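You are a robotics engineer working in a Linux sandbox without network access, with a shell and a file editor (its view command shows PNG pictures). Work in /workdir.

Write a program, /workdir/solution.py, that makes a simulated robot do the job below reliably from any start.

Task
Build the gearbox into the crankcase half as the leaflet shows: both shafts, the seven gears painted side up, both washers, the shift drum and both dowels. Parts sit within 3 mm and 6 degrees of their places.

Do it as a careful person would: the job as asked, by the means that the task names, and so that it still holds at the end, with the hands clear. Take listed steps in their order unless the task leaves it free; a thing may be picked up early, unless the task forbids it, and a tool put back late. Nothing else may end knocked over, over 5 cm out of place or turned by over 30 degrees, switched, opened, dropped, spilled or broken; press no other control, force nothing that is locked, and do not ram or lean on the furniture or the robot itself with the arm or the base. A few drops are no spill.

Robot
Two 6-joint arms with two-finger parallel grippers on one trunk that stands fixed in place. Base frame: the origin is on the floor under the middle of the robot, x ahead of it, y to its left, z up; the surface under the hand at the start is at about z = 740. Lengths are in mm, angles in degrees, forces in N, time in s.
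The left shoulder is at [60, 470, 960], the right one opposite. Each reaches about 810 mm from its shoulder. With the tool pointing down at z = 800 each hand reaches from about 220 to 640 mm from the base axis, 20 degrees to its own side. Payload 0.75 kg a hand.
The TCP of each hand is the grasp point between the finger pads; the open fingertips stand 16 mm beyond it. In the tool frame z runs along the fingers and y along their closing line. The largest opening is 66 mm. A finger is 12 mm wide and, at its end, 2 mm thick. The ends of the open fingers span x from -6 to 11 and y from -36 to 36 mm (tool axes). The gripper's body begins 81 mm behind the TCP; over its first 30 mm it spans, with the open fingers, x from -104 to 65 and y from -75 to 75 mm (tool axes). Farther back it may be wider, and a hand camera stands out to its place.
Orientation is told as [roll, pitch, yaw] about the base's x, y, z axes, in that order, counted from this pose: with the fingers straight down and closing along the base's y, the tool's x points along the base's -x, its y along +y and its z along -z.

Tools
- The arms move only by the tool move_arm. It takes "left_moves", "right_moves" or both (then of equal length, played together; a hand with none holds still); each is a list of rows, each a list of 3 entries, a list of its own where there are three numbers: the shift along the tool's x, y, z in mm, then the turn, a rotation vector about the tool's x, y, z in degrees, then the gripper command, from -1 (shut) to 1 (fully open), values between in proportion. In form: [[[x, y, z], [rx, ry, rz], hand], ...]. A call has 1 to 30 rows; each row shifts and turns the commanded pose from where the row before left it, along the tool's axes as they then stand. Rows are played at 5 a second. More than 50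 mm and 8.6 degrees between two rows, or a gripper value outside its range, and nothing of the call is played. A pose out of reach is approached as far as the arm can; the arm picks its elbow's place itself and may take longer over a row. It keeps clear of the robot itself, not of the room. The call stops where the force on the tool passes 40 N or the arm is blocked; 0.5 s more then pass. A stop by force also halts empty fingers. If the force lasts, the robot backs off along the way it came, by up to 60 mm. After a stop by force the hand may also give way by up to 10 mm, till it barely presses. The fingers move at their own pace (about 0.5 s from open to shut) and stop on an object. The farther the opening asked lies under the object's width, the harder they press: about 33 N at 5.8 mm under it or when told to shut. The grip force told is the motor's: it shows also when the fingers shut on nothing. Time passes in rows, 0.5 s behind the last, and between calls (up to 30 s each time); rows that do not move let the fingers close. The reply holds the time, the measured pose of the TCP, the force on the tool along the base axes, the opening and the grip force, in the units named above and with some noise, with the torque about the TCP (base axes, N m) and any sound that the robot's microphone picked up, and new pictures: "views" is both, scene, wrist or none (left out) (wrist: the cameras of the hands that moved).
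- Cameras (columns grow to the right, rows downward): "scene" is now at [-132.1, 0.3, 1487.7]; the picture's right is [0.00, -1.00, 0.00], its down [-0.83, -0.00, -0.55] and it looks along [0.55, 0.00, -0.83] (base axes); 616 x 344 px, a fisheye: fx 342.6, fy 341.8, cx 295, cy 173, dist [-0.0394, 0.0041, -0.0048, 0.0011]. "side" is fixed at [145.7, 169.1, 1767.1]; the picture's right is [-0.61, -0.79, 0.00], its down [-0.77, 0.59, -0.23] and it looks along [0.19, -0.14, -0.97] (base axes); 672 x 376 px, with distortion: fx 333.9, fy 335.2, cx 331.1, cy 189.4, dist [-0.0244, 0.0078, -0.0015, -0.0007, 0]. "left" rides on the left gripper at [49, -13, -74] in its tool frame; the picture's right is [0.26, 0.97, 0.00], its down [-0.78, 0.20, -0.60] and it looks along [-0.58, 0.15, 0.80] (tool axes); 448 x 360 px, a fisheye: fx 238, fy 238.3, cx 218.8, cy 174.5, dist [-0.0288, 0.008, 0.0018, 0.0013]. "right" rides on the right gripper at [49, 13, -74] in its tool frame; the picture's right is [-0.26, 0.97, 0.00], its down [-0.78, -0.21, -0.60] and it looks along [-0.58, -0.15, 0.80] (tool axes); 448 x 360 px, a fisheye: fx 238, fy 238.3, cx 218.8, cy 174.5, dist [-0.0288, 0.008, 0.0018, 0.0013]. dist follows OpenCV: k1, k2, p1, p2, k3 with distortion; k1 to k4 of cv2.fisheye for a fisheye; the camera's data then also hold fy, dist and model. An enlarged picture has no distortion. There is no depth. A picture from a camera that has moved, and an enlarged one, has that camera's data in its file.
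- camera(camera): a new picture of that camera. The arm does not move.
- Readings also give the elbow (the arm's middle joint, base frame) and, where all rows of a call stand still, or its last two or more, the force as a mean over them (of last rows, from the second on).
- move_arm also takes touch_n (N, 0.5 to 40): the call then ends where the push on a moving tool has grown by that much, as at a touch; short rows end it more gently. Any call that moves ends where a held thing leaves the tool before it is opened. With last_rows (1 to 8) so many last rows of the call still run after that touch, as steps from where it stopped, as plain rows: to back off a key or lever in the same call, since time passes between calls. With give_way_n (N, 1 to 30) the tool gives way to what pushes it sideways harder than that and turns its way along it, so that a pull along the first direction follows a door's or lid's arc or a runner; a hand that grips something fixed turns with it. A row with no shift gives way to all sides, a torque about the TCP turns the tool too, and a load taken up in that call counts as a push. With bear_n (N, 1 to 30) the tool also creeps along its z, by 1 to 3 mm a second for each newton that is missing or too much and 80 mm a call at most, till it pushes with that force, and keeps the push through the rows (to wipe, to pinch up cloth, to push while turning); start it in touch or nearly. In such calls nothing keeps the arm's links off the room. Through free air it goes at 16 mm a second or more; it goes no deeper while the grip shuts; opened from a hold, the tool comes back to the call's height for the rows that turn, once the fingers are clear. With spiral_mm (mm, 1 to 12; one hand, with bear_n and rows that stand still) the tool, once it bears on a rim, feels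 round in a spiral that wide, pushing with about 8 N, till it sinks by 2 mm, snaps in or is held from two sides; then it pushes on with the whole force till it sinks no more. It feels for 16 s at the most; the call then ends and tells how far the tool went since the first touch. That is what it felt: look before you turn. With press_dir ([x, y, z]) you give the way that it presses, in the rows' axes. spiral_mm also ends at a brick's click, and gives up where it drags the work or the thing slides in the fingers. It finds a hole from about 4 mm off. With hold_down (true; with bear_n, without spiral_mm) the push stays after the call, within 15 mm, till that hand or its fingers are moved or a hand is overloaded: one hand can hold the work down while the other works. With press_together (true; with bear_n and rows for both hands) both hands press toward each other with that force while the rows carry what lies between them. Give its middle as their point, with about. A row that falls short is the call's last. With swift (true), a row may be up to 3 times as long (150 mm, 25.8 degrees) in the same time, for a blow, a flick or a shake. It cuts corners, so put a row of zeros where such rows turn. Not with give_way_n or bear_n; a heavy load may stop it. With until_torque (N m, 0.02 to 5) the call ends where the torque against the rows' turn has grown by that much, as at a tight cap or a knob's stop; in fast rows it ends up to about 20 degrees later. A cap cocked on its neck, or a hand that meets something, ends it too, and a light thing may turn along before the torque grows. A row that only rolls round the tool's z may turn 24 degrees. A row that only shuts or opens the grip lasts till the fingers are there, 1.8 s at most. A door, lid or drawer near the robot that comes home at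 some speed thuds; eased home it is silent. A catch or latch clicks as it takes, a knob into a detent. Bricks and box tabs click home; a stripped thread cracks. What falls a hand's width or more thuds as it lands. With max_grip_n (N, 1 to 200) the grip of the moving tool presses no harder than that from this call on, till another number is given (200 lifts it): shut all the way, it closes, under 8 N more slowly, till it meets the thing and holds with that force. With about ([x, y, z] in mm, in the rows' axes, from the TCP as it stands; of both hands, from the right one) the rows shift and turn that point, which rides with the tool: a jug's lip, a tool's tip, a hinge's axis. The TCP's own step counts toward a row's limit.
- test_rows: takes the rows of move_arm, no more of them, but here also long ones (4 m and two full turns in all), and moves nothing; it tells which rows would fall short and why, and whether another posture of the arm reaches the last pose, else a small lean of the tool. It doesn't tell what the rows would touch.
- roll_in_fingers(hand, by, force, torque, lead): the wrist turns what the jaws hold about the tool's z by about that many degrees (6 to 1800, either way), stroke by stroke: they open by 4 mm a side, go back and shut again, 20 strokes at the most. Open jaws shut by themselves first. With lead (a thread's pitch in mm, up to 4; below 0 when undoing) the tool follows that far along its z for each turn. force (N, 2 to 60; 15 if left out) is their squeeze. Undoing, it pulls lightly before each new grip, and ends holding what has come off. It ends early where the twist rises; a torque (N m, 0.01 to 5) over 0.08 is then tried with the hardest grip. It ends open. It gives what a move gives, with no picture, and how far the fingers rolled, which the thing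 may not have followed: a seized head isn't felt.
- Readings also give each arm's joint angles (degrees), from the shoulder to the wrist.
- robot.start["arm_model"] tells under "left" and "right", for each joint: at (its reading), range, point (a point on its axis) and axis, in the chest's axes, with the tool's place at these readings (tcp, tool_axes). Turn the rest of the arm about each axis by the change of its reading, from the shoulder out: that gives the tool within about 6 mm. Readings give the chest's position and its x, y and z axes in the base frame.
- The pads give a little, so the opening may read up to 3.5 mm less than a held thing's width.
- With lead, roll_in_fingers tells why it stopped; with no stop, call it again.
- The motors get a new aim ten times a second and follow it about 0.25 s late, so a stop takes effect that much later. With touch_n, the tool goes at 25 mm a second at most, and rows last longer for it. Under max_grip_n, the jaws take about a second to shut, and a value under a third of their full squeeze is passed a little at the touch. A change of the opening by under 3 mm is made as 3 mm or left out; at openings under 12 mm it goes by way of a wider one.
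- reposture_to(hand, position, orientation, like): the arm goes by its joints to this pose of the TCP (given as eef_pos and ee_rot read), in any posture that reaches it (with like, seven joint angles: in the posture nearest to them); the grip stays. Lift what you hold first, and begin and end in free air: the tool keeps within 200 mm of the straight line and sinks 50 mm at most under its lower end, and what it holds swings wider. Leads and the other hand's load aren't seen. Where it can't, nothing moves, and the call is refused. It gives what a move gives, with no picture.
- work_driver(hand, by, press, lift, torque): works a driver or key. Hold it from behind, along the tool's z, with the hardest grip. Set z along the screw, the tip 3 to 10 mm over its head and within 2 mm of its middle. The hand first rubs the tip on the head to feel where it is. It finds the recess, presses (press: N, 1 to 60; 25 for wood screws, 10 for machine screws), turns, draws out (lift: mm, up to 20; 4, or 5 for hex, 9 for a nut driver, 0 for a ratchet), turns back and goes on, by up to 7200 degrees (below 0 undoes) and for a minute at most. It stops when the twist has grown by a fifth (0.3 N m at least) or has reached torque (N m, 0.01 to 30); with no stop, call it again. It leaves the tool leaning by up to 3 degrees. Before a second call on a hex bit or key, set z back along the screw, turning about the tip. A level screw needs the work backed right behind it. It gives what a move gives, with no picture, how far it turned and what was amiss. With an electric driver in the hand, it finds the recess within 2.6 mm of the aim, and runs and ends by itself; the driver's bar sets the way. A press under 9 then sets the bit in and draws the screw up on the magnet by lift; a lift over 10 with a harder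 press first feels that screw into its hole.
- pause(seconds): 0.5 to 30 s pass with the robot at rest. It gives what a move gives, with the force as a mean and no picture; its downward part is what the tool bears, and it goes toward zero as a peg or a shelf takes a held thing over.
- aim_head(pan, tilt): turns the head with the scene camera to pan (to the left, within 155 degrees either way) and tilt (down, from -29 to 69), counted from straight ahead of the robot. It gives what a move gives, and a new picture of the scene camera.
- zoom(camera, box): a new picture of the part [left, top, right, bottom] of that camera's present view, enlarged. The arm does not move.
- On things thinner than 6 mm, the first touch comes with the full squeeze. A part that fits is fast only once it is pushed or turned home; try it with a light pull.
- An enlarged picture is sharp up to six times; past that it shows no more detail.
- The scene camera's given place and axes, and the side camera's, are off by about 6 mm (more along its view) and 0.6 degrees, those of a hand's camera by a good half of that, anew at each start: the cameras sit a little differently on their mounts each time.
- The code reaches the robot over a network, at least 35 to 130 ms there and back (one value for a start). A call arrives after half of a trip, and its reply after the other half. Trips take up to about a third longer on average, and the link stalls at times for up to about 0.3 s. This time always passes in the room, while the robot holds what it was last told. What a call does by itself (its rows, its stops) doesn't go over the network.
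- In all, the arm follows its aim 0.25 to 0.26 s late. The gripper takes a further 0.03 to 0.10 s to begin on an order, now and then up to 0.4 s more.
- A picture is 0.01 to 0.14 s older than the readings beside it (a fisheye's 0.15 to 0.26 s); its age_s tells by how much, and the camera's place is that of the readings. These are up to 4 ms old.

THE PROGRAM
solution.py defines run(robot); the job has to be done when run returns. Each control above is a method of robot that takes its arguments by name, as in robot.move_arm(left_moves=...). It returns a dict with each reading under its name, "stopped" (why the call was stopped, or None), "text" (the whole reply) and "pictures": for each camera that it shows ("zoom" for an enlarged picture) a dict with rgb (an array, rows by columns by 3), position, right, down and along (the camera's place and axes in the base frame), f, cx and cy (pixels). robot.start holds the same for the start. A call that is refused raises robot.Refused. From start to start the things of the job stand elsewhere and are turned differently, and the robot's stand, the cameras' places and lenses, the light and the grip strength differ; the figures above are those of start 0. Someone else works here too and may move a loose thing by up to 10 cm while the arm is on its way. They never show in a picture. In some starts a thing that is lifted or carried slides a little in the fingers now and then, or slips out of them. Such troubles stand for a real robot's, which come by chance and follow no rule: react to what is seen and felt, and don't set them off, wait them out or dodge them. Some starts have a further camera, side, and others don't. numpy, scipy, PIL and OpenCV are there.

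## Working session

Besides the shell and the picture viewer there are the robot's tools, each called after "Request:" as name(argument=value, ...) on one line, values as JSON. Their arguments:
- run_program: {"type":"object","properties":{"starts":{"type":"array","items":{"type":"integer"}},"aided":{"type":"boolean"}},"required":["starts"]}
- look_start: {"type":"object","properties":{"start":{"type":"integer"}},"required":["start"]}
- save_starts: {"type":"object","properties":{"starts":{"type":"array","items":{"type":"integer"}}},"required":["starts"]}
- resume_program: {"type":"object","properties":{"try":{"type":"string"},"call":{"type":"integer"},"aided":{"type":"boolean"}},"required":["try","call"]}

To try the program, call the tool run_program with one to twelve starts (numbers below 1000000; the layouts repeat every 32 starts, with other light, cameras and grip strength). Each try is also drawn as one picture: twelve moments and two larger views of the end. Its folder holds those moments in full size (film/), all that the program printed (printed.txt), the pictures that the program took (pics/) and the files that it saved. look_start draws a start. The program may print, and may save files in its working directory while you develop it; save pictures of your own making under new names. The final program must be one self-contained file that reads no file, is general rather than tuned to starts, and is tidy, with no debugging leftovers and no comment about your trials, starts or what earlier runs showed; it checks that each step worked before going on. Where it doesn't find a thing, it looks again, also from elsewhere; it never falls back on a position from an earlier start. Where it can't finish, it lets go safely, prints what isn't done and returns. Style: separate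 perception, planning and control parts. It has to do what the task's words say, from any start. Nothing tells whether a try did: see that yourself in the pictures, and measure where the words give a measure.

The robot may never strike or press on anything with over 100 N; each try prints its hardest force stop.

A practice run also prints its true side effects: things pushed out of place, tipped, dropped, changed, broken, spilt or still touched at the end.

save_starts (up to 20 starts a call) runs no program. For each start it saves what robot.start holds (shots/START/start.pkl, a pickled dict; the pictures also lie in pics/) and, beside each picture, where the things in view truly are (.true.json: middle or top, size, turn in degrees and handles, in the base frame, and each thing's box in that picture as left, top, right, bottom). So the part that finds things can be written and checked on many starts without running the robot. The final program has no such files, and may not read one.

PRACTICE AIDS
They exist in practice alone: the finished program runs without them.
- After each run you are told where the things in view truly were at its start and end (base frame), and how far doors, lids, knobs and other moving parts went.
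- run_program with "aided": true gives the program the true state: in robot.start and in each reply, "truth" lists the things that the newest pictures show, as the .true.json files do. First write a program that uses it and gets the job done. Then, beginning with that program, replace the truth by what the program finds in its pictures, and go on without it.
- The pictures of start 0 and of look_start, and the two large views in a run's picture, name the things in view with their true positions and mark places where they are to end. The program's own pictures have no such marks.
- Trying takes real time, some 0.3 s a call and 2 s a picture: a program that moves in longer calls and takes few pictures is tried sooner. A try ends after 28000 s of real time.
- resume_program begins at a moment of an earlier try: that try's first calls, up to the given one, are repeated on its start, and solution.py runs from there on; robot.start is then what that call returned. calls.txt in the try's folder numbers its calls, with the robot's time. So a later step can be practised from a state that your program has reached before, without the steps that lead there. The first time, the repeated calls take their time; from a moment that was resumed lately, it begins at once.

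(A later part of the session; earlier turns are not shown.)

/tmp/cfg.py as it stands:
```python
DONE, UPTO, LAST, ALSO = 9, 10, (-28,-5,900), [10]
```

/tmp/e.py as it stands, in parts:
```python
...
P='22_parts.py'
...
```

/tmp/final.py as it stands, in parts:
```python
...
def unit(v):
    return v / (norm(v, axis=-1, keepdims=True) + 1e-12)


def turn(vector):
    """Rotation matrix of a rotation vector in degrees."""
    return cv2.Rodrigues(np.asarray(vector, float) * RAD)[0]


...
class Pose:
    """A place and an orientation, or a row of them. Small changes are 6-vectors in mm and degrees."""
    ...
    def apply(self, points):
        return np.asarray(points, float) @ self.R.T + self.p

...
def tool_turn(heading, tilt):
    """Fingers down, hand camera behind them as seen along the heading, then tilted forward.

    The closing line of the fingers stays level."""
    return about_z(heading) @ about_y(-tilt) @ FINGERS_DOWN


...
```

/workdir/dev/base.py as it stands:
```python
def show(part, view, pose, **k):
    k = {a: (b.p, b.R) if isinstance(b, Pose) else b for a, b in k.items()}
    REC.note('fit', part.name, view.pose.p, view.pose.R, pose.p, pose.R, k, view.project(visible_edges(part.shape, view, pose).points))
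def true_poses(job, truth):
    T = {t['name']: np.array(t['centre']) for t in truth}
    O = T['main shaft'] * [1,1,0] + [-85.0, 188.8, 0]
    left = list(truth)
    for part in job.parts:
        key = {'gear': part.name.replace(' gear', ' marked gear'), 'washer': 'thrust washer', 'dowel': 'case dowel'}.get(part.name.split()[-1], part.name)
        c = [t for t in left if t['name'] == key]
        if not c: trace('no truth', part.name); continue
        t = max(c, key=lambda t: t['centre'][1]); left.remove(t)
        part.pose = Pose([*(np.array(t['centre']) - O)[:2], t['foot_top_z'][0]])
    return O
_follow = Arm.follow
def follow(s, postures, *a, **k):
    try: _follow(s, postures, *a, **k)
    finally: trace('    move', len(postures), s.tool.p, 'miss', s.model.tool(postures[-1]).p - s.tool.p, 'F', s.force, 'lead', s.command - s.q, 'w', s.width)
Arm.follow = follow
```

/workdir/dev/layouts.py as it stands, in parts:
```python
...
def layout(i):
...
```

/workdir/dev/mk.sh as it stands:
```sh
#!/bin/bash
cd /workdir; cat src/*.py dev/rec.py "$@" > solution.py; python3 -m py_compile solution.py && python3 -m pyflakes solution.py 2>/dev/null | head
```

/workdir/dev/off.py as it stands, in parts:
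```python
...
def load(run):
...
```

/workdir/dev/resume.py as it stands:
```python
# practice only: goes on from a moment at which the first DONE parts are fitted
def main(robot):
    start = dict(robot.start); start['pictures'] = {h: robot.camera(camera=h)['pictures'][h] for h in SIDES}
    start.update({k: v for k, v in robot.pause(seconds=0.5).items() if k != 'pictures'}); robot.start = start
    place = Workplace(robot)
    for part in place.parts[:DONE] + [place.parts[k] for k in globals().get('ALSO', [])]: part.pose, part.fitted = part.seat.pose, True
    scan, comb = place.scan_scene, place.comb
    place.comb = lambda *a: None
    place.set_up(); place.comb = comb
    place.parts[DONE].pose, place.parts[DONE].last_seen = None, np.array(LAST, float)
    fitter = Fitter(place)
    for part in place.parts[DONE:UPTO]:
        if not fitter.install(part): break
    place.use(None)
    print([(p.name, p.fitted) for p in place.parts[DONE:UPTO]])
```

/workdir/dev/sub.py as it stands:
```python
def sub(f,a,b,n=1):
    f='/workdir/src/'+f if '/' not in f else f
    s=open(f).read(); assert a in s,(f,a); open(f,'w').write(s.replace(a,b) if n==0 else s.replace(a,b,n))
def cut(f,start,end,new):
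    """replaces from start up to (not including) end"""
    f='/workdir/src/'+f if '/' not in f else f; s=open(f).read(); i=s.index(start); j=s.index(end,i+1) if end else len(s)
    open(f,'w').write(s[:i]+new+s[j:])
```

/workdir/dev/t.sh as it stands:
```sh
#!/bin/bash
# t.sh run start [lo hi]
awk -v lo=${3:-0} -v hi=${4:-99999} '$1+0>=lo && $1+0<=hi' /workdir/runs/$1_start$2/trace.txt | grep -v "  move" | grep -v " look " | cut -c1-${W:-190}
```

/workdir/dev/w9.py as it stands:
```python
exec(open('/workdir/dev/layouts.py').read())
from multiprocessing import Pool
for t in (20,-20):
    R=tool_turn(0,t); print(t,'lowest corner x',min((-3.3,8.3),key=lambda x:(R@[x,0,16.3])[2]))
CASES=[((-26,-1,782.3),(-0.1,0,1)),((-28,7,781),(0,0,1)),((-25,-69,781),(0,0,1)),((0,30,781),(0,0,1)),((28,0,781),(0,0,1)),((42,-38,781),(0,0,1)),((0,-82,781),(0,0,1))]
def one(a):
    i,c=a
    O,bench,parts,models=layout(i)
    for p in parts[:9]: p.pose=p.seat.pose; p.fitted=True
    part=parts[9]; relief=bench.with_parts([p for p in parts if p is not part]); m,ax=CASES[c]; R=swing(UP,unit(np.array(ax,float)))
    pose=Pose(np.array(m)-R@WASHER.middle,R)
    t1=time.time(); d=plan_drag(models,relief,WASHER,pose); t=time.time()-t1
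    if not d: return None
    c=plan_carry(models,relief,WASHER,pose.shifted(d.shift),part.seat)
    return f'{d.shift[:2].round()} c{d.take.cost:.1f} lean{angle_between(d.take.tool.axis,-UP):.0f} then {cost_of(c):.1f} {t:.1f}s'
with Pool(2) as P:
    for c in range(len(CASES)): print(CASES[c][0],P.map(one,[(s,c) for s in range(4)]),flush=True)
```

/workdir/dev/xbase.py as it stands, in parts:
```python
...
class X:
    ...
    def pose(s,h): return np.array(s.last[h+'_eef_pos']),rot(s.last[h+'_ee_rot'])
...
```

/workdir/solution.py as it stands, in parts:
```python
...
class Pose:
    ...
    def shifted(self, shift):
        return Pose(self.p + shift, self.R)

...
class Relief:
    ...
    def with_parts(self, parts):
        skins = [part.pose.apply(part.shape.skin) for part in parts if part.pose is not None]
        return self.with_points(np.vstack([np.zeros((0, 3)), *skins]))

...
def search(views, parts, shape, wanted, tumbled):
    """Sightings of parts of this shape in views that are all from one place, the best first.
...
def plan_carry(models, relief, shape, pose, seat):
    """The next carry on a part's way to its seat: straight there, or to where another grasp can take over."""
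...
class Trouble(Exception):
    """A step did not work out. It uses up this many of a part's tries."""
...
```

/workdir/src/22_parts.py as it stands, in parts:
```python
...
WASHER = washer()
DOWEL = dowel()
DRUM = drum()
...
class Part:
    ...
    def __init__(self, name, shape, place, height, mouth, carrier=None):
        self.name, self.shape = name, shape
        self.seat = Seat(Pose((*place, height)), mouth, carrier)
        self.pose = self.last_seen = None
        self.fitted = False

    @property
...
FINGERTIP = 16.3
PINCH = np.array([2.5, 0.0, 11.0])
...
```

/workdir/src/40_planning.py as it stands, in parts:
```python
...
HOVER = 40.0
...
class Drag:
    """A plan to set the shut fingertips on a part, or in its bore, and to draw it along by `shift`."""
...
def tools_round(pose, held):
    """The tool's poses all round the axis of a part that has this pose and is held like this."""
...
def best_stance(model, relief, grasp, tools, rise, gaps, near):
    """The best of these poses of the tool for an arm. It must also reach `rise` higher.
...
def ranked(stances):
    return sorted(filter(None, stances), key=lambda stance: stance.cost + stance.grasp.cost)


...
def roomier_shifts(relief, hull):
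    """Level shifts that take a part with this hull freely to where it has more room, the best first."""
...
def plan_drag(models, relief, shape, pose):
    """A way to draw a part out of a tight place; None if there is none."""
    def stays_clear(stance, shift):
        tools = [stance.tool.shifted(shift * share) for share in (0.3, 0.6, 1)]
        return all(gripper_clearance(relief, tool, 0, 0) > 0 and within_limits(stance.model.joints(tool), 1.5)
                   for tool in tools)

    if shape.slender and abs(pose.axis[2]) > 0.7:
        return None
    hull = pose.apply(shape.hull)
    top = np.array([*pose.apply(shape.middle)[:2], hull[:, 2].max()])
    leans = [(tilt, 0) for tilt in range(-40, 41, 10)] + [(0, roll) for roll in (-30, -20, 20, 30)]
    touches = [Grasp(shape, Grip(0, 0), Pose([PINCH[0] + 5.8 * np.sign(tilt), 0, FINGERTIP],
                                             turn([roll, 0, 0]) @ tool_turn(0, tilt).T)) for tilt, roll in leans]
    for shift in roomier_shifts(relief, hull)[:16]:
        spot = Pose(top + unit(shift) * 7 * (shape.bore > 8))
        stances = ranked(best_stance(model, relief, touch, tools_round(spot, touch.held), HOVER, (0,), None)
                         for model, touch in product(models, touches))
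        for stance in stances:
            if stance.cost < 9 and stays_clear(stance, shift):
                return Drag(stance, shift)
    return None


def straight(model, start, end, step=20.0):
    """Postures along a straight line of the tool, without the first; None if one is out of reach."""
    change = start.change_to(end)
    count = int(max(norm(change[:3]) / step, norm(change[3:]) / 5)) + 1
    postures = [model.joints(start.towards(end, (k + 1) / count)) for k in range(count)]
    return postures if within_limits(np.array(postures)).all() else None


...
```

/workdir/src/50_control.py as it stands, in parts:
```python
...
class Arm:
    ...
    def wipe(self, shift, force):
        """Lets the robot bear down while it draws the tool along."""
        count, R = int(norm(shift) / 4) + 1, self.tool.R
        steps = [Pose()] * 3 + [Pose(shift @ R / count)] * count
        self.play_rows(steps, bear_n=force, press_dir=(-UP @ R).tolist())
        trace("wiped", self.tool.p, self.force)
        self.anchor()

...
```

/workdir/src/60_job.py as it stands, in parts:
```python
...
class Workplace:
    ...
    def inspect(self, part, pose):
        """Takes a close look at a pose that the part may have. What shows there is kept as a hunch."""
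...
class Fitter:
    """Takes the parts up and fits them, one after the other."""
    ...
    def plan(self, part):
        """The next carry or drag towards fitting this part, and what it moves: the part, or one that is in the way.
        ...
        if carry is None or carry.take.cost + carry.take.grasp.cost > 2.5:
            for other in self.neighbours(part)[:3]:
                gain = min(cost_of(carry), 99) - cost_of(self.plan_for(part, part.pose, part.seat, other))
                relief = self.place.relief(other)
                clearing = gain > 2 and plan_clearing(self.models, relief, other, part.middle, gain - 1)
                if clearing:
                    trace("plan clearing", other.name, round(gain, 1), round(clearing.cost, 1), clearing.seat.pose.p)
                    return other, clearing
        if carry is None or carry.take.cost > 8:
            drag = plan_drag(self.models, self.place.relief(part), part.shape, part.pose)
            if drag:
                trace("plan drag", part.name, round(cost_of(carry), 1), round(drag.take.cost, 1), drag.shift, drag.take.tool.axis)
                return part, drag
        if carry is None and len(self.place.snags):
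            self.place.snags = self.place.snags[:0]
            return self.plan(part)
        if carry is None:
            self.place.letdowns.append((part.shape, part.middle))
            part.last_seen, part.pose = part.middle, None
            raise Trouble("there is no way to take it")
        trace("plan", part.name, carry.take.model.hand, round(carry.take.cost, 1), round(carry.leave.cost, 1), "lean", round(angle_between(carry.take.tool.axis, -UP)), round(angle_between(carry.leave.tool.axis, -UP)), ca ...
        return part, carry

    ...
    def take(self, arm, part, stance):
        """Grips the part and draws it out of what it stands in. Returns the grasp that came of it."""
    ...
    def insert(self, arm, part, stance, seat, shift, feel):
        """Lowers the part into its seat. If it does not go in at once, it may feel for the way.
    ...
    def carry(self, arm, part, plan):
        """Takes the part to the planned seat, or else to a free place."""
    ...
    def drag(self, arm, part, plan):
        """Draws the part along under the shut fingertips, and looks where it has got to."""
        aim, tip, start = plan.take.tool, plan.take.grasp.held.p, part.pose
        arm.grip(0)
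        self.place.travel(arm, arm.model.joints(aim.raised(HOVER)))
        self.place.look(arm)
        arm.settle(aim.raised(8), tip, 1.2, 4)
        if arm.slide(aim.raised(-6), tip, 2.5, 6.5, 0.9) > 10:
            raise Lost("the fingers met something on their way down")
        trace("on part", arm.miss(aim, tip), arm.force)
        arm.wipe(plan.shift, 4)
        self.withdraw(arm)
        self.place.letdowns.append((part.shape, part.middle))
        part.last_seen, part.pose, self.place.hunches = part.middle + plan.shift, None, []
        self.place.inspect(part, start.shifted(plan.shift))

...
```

View /workdir/view/pics.png

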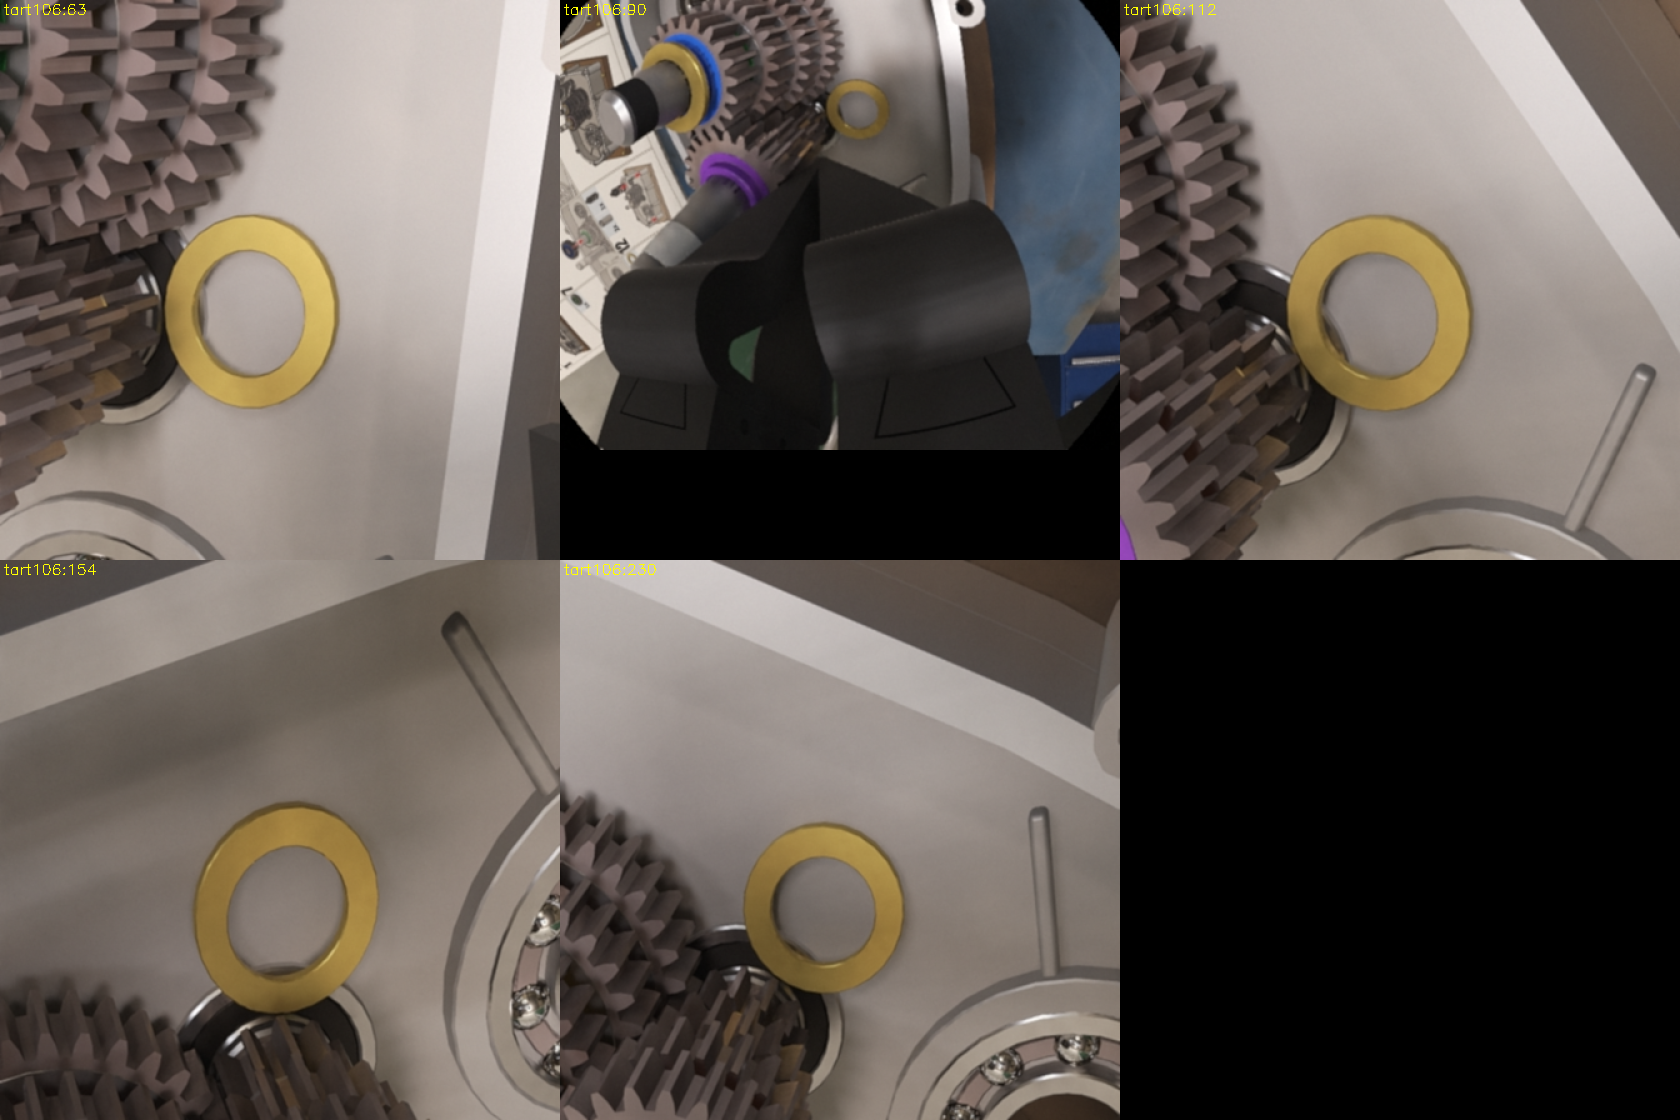

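```bash
cd /workdir && python3 - <<'E'
import sys; sys.path.insert(0,'dev')
from sub import *
f='src/40_planning.py'
sub(f,'''Pose([PINCH[0] + 5.8 * np.sign(tilt), 0, FINGERTIP],
                                             turn([roll, 0, 0]) @ tool_turn(0, tilt).T)) for tilt, roll in leans]''',
'''Pose([PINCH[0] + tilt / 10, 0, FINGERTIP],
                                             turn([roll, 0, 0]) @ tool_turn(0, tilt).T)) for tilt, roll in leans]''')
sub(f,'''    top = np.array([*pose.apply(shape.middle)[:2], hull[:, 2].max()])
''','''    spot = Pose([*pose.apply(shape.middle)[:2], hull[:, 2].max()])
''')
cut(f,'''    for shift in roomier_shifts(relief, hull)[:16]:''','''def straight(model''','''    stances = ranked(best_stance(model, relief, touch, tools_round(spot, touch.held), HOVER, (0,), None)
                     for model, touch in product(models, touches))
    options = product(roomier_shifts(relief, hull)[:16], [stance for stance in stances if stance.cost < 9])
    return next((Drag(stance, shift) for shift, stance in options if stays_clear(stance, shift)), None)


''')
f='src/60_job.py'
sub(f,'arm.wipe(plan.shift, 4)','arm.wipe(plan.shift + unit(plan.shift) * 5, 4)')
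sub(f,'''        self.place.letdowns.append((part.shape, part.middle))
        part.last_seen, part.pose, self.place.hunches = part.middle + plan.shift, None, []
''','''        part.last_seen, part.pose, self.place.hunches = part.middle + plan.shift, None, []
''')
sub('dev/resume.py','''    fitter = Fitter(place)
''','''    fitter = Fitter(place); fitter.TROUBLES, fitter.CARRIES = 2, 4
    place.missing = lambda shape=None: [p for p in place.parts[DONE:UPTO] if p.pose is None and shape in (None, p.shape)]
''')
E
OMP_NUM_THREADS=1 python3 dev/w9.py; dev/mk.sh dev/base.py /tmp/cfg.py dev/resume.py
```

```text
20 lowest corner x 8.3
-20 lowest corner x -3.3
(-26, -1, 782.3) ['[-11.  28.] c8.8 lean20 then 5.6 0.3s', '[-11.  28.] c8.8 lean20 then 5.6 0.2s', '[-11.  28.] c8.8 lean20 then 5.9 0.3s', '[-11.  28.] c8.8 lean20 then 5.3 0.3s']
(-28, 7, 781) ['[-14.   6.] c5.2 lean20 then 4.3 0.3s', '[-14.   6.] c5.0 lean20 then 4.2 0.3s', '[-14.   6.] c6.1 lean20 then 4.7 0.3s', '[-14.   6.] c7.6 lean20 then 4.0 0.3s']
(-25, -69, 781) ['[-11. -11.] c1.3 lean20 then 2.8 0.3s', '[-11. -11.] c1.4 lean20 then 2.8 0.3s', '[-11. -11.] c1.3 lean20 then 5.2 0.2s', '[-11. -11.] c1.2 lean10 then 2.5 0.2s']
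(0, 30, 781) [None, None, None, None]
(28, 0, 781) [None, None, None, '[11. 28.] c7.4 lean20 then 10.7 0.2s']
(42, -38, 781) ['[ -0. -45.] c1.5 lean20 then 6.7 0.2s', '[ -0. -45.] c1.5 lean20 then 6.7 0.1s', '[ -0. -30.] c2.7 lean40 then 17.7 0.1s', '[ 0. 45.] c8.2 lean20 then 4.4 0.2s']
(0, -82, 781) ['[-30.   0.] c0.5 lean10 then 4.2 0.2s', '[-30.   0.] c0.5 lean10 then 4.2 0.3s', '[-30.   0.] c0.5 lean10 then 6.2 0.2s', '[-30.   0.] c1.5 lean20 then 4.3 0.2s']
```

```bash
cd /workdir && python3 - <<'E'
import sys; sys.path.insert(0,'dev')
from sub import *
f='src/40_planning.py'
sub(f,'''    options = product(roomier_shifts(relief, hull)[:16], [stance for stance in stances if stance.cost < 9])
''','''    options = product(roomier_shifts(relief, hull)[:16], stances)
''')
E
dev/mk.sh dev/base.py /tmp/cfg.py dev/resume.py
```

```text
(no output)
```

Request:
resume_program(try="032_start106", call=708)

```text
start 106: the program ran to its end; ended at 1317 s after 122 calls; force stops 0; side effects: none; picture: runs/034_start106/film.png
truly, at the start (base frame, mm): main shaft middle [550.0, -255.0, 803.0], turned 90.0 degrees; countershaft middle [500.0, -305.0, 795.0], turned 90.0 degrees; red marked gear middle [594.0, 156.0, 748.0], turned 83.0 degrees; yellow marked gear middle [334.0, 90.0, 748.0], turned 137.0 degrees; green marked gear middle [306.0, -94.0, 748.0], turned 31.0 degrees; blue marked gear middle [505.0, 127.0, 748.0], turned -78.0 degrees; white marked gear middle [416.0, 184.0, 748.0], turned -180.0 degrees; orange marked gear middle [572.0, 55.0, 748.0], turned -125.0 degrees; purple marked gear middle [277.0, -226.0, 748.0], turned -73.0 degrees; thrust washer middle [337.0, -209.0, 741.0], turned 98.0 degrees; case dowel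 middle [295.0, -311.0, 750.0], turned 105.0 degrees; thrust washer middle [332.0, -300.0, 748.0], turned 90.0 degrees; case dowel middle [586.0, -125.0, 750.0], turned 141.0 degrees; shift drum middle [367.0, -362.0, 785.0], turned -67.0 degrees; yellow bullet plug middle [374.0, -436.0, 746.0], turned 0.0 degrees; red bullet plug middle [302.0, -436.0, 746.0], turned 0.0 degrees
truly, at the end (base frame, mm): main shaft middle [465.0, -66.0, 825.0], turned 110.0 degrees; countershaft middle [465.0, -105.0, 817.0], turned 148.0 degrees; red marked gear middle [465.0, -105.0, 792.0], turned 123.0 degrees; yellow marked gear middle [465.0, -104.0, 808.0], turned 136.0 degrees; green marked gear middle [465.0, -105.0, 823.0], turned 66.0 degrees; blue marked gear middle [465.0, -105.0, 838.0], turned -51.0 degrees; white marked gear middle [465.0, -66.0, 807.0], turned -80.0 degrees; orange marked gear middle [465.0, -66.0, 822.0], turned -37.0 degrees; purple marked gear middle [465.0, -66.0, 837.0], turned -11.0 degrees; thrust washer middle [465.0, -105.0, 846.0], turned 60.0 degrees; case dowel middle [295.0, -311.0, 750.0], turned 105.0 degrees; thrust washer middle [465.0, -66.0, 846.0], turned -56.0 degrees; case dowel middle [586.0, -125.0, 750.0], turned 141.0 degrees; shift drum middle [367.0, -362.0, 785.0], turned -67.0 degrees; white bullet plug middle [338.0, -466.0, 746.0], turned 0.0 degrees; red bullet plug middle [302.0, -436.0, 746.0], turned 0.0 degrees
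[("main shaft's washer", np.True_)]
calls 123 real 210 cpu 58 MB 279
```

```bash
cd /workdir; W=175 dev/t.sh 034 106 | grep -v "sighting\|look \| over mouth" | tail -22; cat dev/w4.py | head -20
```

```text
  11 case 442 508 [475.56 -53.83   0.  ]
  17 found shift drum [ -97.72 -297.01  740.07] [-0.01  0.01  1.  ]
  17 found left dowel [-170.09 -245.22  740.03] [0.   0.01 1.  ]
  57 inspected main shaft's washer [  0.    0.  866.1] 0.18 [ -1.67  -2.21 886.65] [-0.22  0.14  0.97]
  57 comb [-63.   -20.   779.53] 484 225
  63 inspected main shaft's washer [-28.49  -2.03 789.9 ] 0.78 [-26.4   -0.62 781.59] [-0.02  0.04  1.  ]
  63 plan drag main shaft's washer inf 8.8 [-11.48  27.72   0.  ] [ 0.34  0.03 -0.94]
  77 on part [-1.4  -1.25  1.55] [ 1.7  1.2 12.9]
  78 wiped [-40.62  20.68 796.79] [ -7.2 -18.5   9.8]
  85 inspected main shaft's washer [-37.88  27.1  781.59] 0.77 [-33.67  17.59 781.04] [-0.  0.  1.]
  85 plan main shaft's washer right 3.6 1.1 lean 7 7 1 0.0 
  88 measure main shaft's washer 72 86 62 85 0.88 [-34.22  17.53 780.4 ] [-0.01  0.    1.  ] moved [-0.56 -0.07  0.36]
 100 at part 0.4 [-0.29 -1.01 -0.35] [2.3 4.3 1.3]
 101 gripped 26.5 [-1.05 -1.71 -0.47] [6.9 7.6 1.2]
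 104 held main shaft's washer 74 81 shift [-1.02 -0.3   0.31] turn [ 0.07  0.24 -0.01] w 26.5
 104 replanned 1.1 [-0.83 -0.43  0.61  0.2  -0.11 -0.  ]
 113 entered 0 [1.24 0.54 3.17] [-2.7 -5.   0.6]
 116 down 1.4 [ 0.99  1.88 -1.42] [-3.8 -4.1  1.8]
 121 seated main shaft's washer 47 47 0.56 [-0.5   0.44  0.23] [-0.01  0.    1.  ]
exec(open('/workdir/dev/fd.py').read())
from multiprocessing import Pool
def washer(c,ro=13.72,ri=8.95,hi=1.8):
    c=np.array(c,float); a,b=(-c,c)
    return Shape([(0, ro), (2, ro)], ri,[(0.2, ro, a, 1), (hi, ro, a, -1), (hi, ri, b, 1), (0.2, ri, b, -1)],[], WASHER.grips, [(2, 11.4)], WASHER.colours)
V={'new':WASHER}
def one(d):
    global WASHER
    D=data(d); bench=D['bench']; out=[]; parts=gearbox()
    low=lambda places: bench.height(places,-2)<RACK_Z+2
    T=[t['b'] for t in D['truth'] if t['name']=='thrust washer']
    for p in parts:
        t=[t for t in D['truth'] if t['name']==p.name.replace(' gear',' marked gear')]
        if t and 'gear' in p.name: p.pose=Pose([*t[0]['b'][:2],740])
    for views in [D['tiles']]+[[v] for v in D['hands'][1::2]]:
        row=[]
        for v in views: v.blockers=v.blockers+parts
        for name,shape in V.items():
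            WASHER=shape
            S=search(views,parts,shape,low,False)
```

```bash
cd /workdir && python3 - <<'E'
import sys; sys.path.insert(0,'dev')
from sub import *
f='src/60_job.py'
sub(f,'''        part.last_seen, part.pose, self.place.hunches = part.middle + plan.shift, None, []
        self.place.inspect(part, start.shifted(plan.shift))
''','''        part.last_seen, part.pose, self.place.hunches = part.middle, None, []
        self.place.inspect(part, start.shifted(plan.shift))
        if part.pose is None:
            self.place.letdowns.append((part.shape, part.last_seen))
            raise Trouble("it has not come along with the fingertips")
''')
sub(f,'''        aim, tip, start = plan.take.tool, plan.take.grasp.held.p, part.pose
''','''        aim, tip, start = plan.take.tool, plan.take.grasp.held.p, part.pose
        part.drags += 1
''')
sub(f,'if carry is None or carry.take.cost > 8:','if carry is None or (carry.take.cost > 8 and part.drags < 3):')
sub('src/22_parts.py','''        self.fitted = False
''','''        self.fitted, self.drags = False, 0
''')
E
cat > dev/w11.py <<'E'
# nominal layouts: the take costs of all parts in the order of the job
exec(open('/workdir/dev/layouts.py').read())
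from multiprocessing import Pool
import glob
def one(i):
    O,bench,parts,models=layout(i); out=[]
    for part in parts:
        if part.pose is not None and (part.shape in (WASHER,DOWEL,DRUM)):
            c=plan_carry(models,bench.with_parts([p for p in parts if p is not part]),part.shape,part.pose,part.seat)
            if not c or c.take.cost>5: out.append((part.name,c and round(c.take.cost,1)))
        part.pose=part.seat.pose
    return i,out
with Pool(2) as P: print([r for r in P.map(one,[i for i in range(32) if i in pickle.load(open('/workdir/dev/leaf.pkl','rb'))]) if r[1]])
E
grep -h " plan " runs/02[5-9]_start*/trace.txt | python3 -c "
import sys,re
for l in sys.stdin:
    m=re.search(r'plan (.*) (left|right) ([\d.]+) ',l)
    if m and float(m[3])>6: print(l[:130].rstrip())
" | head -30; dev/mk.sh dev/base.py; python3 -c "import ast;ast.parse(open('solution.py').read())"
```

```text
 509 plan countershaft's washer right 6.9 1.9 lean 9 14 1 0.0
```

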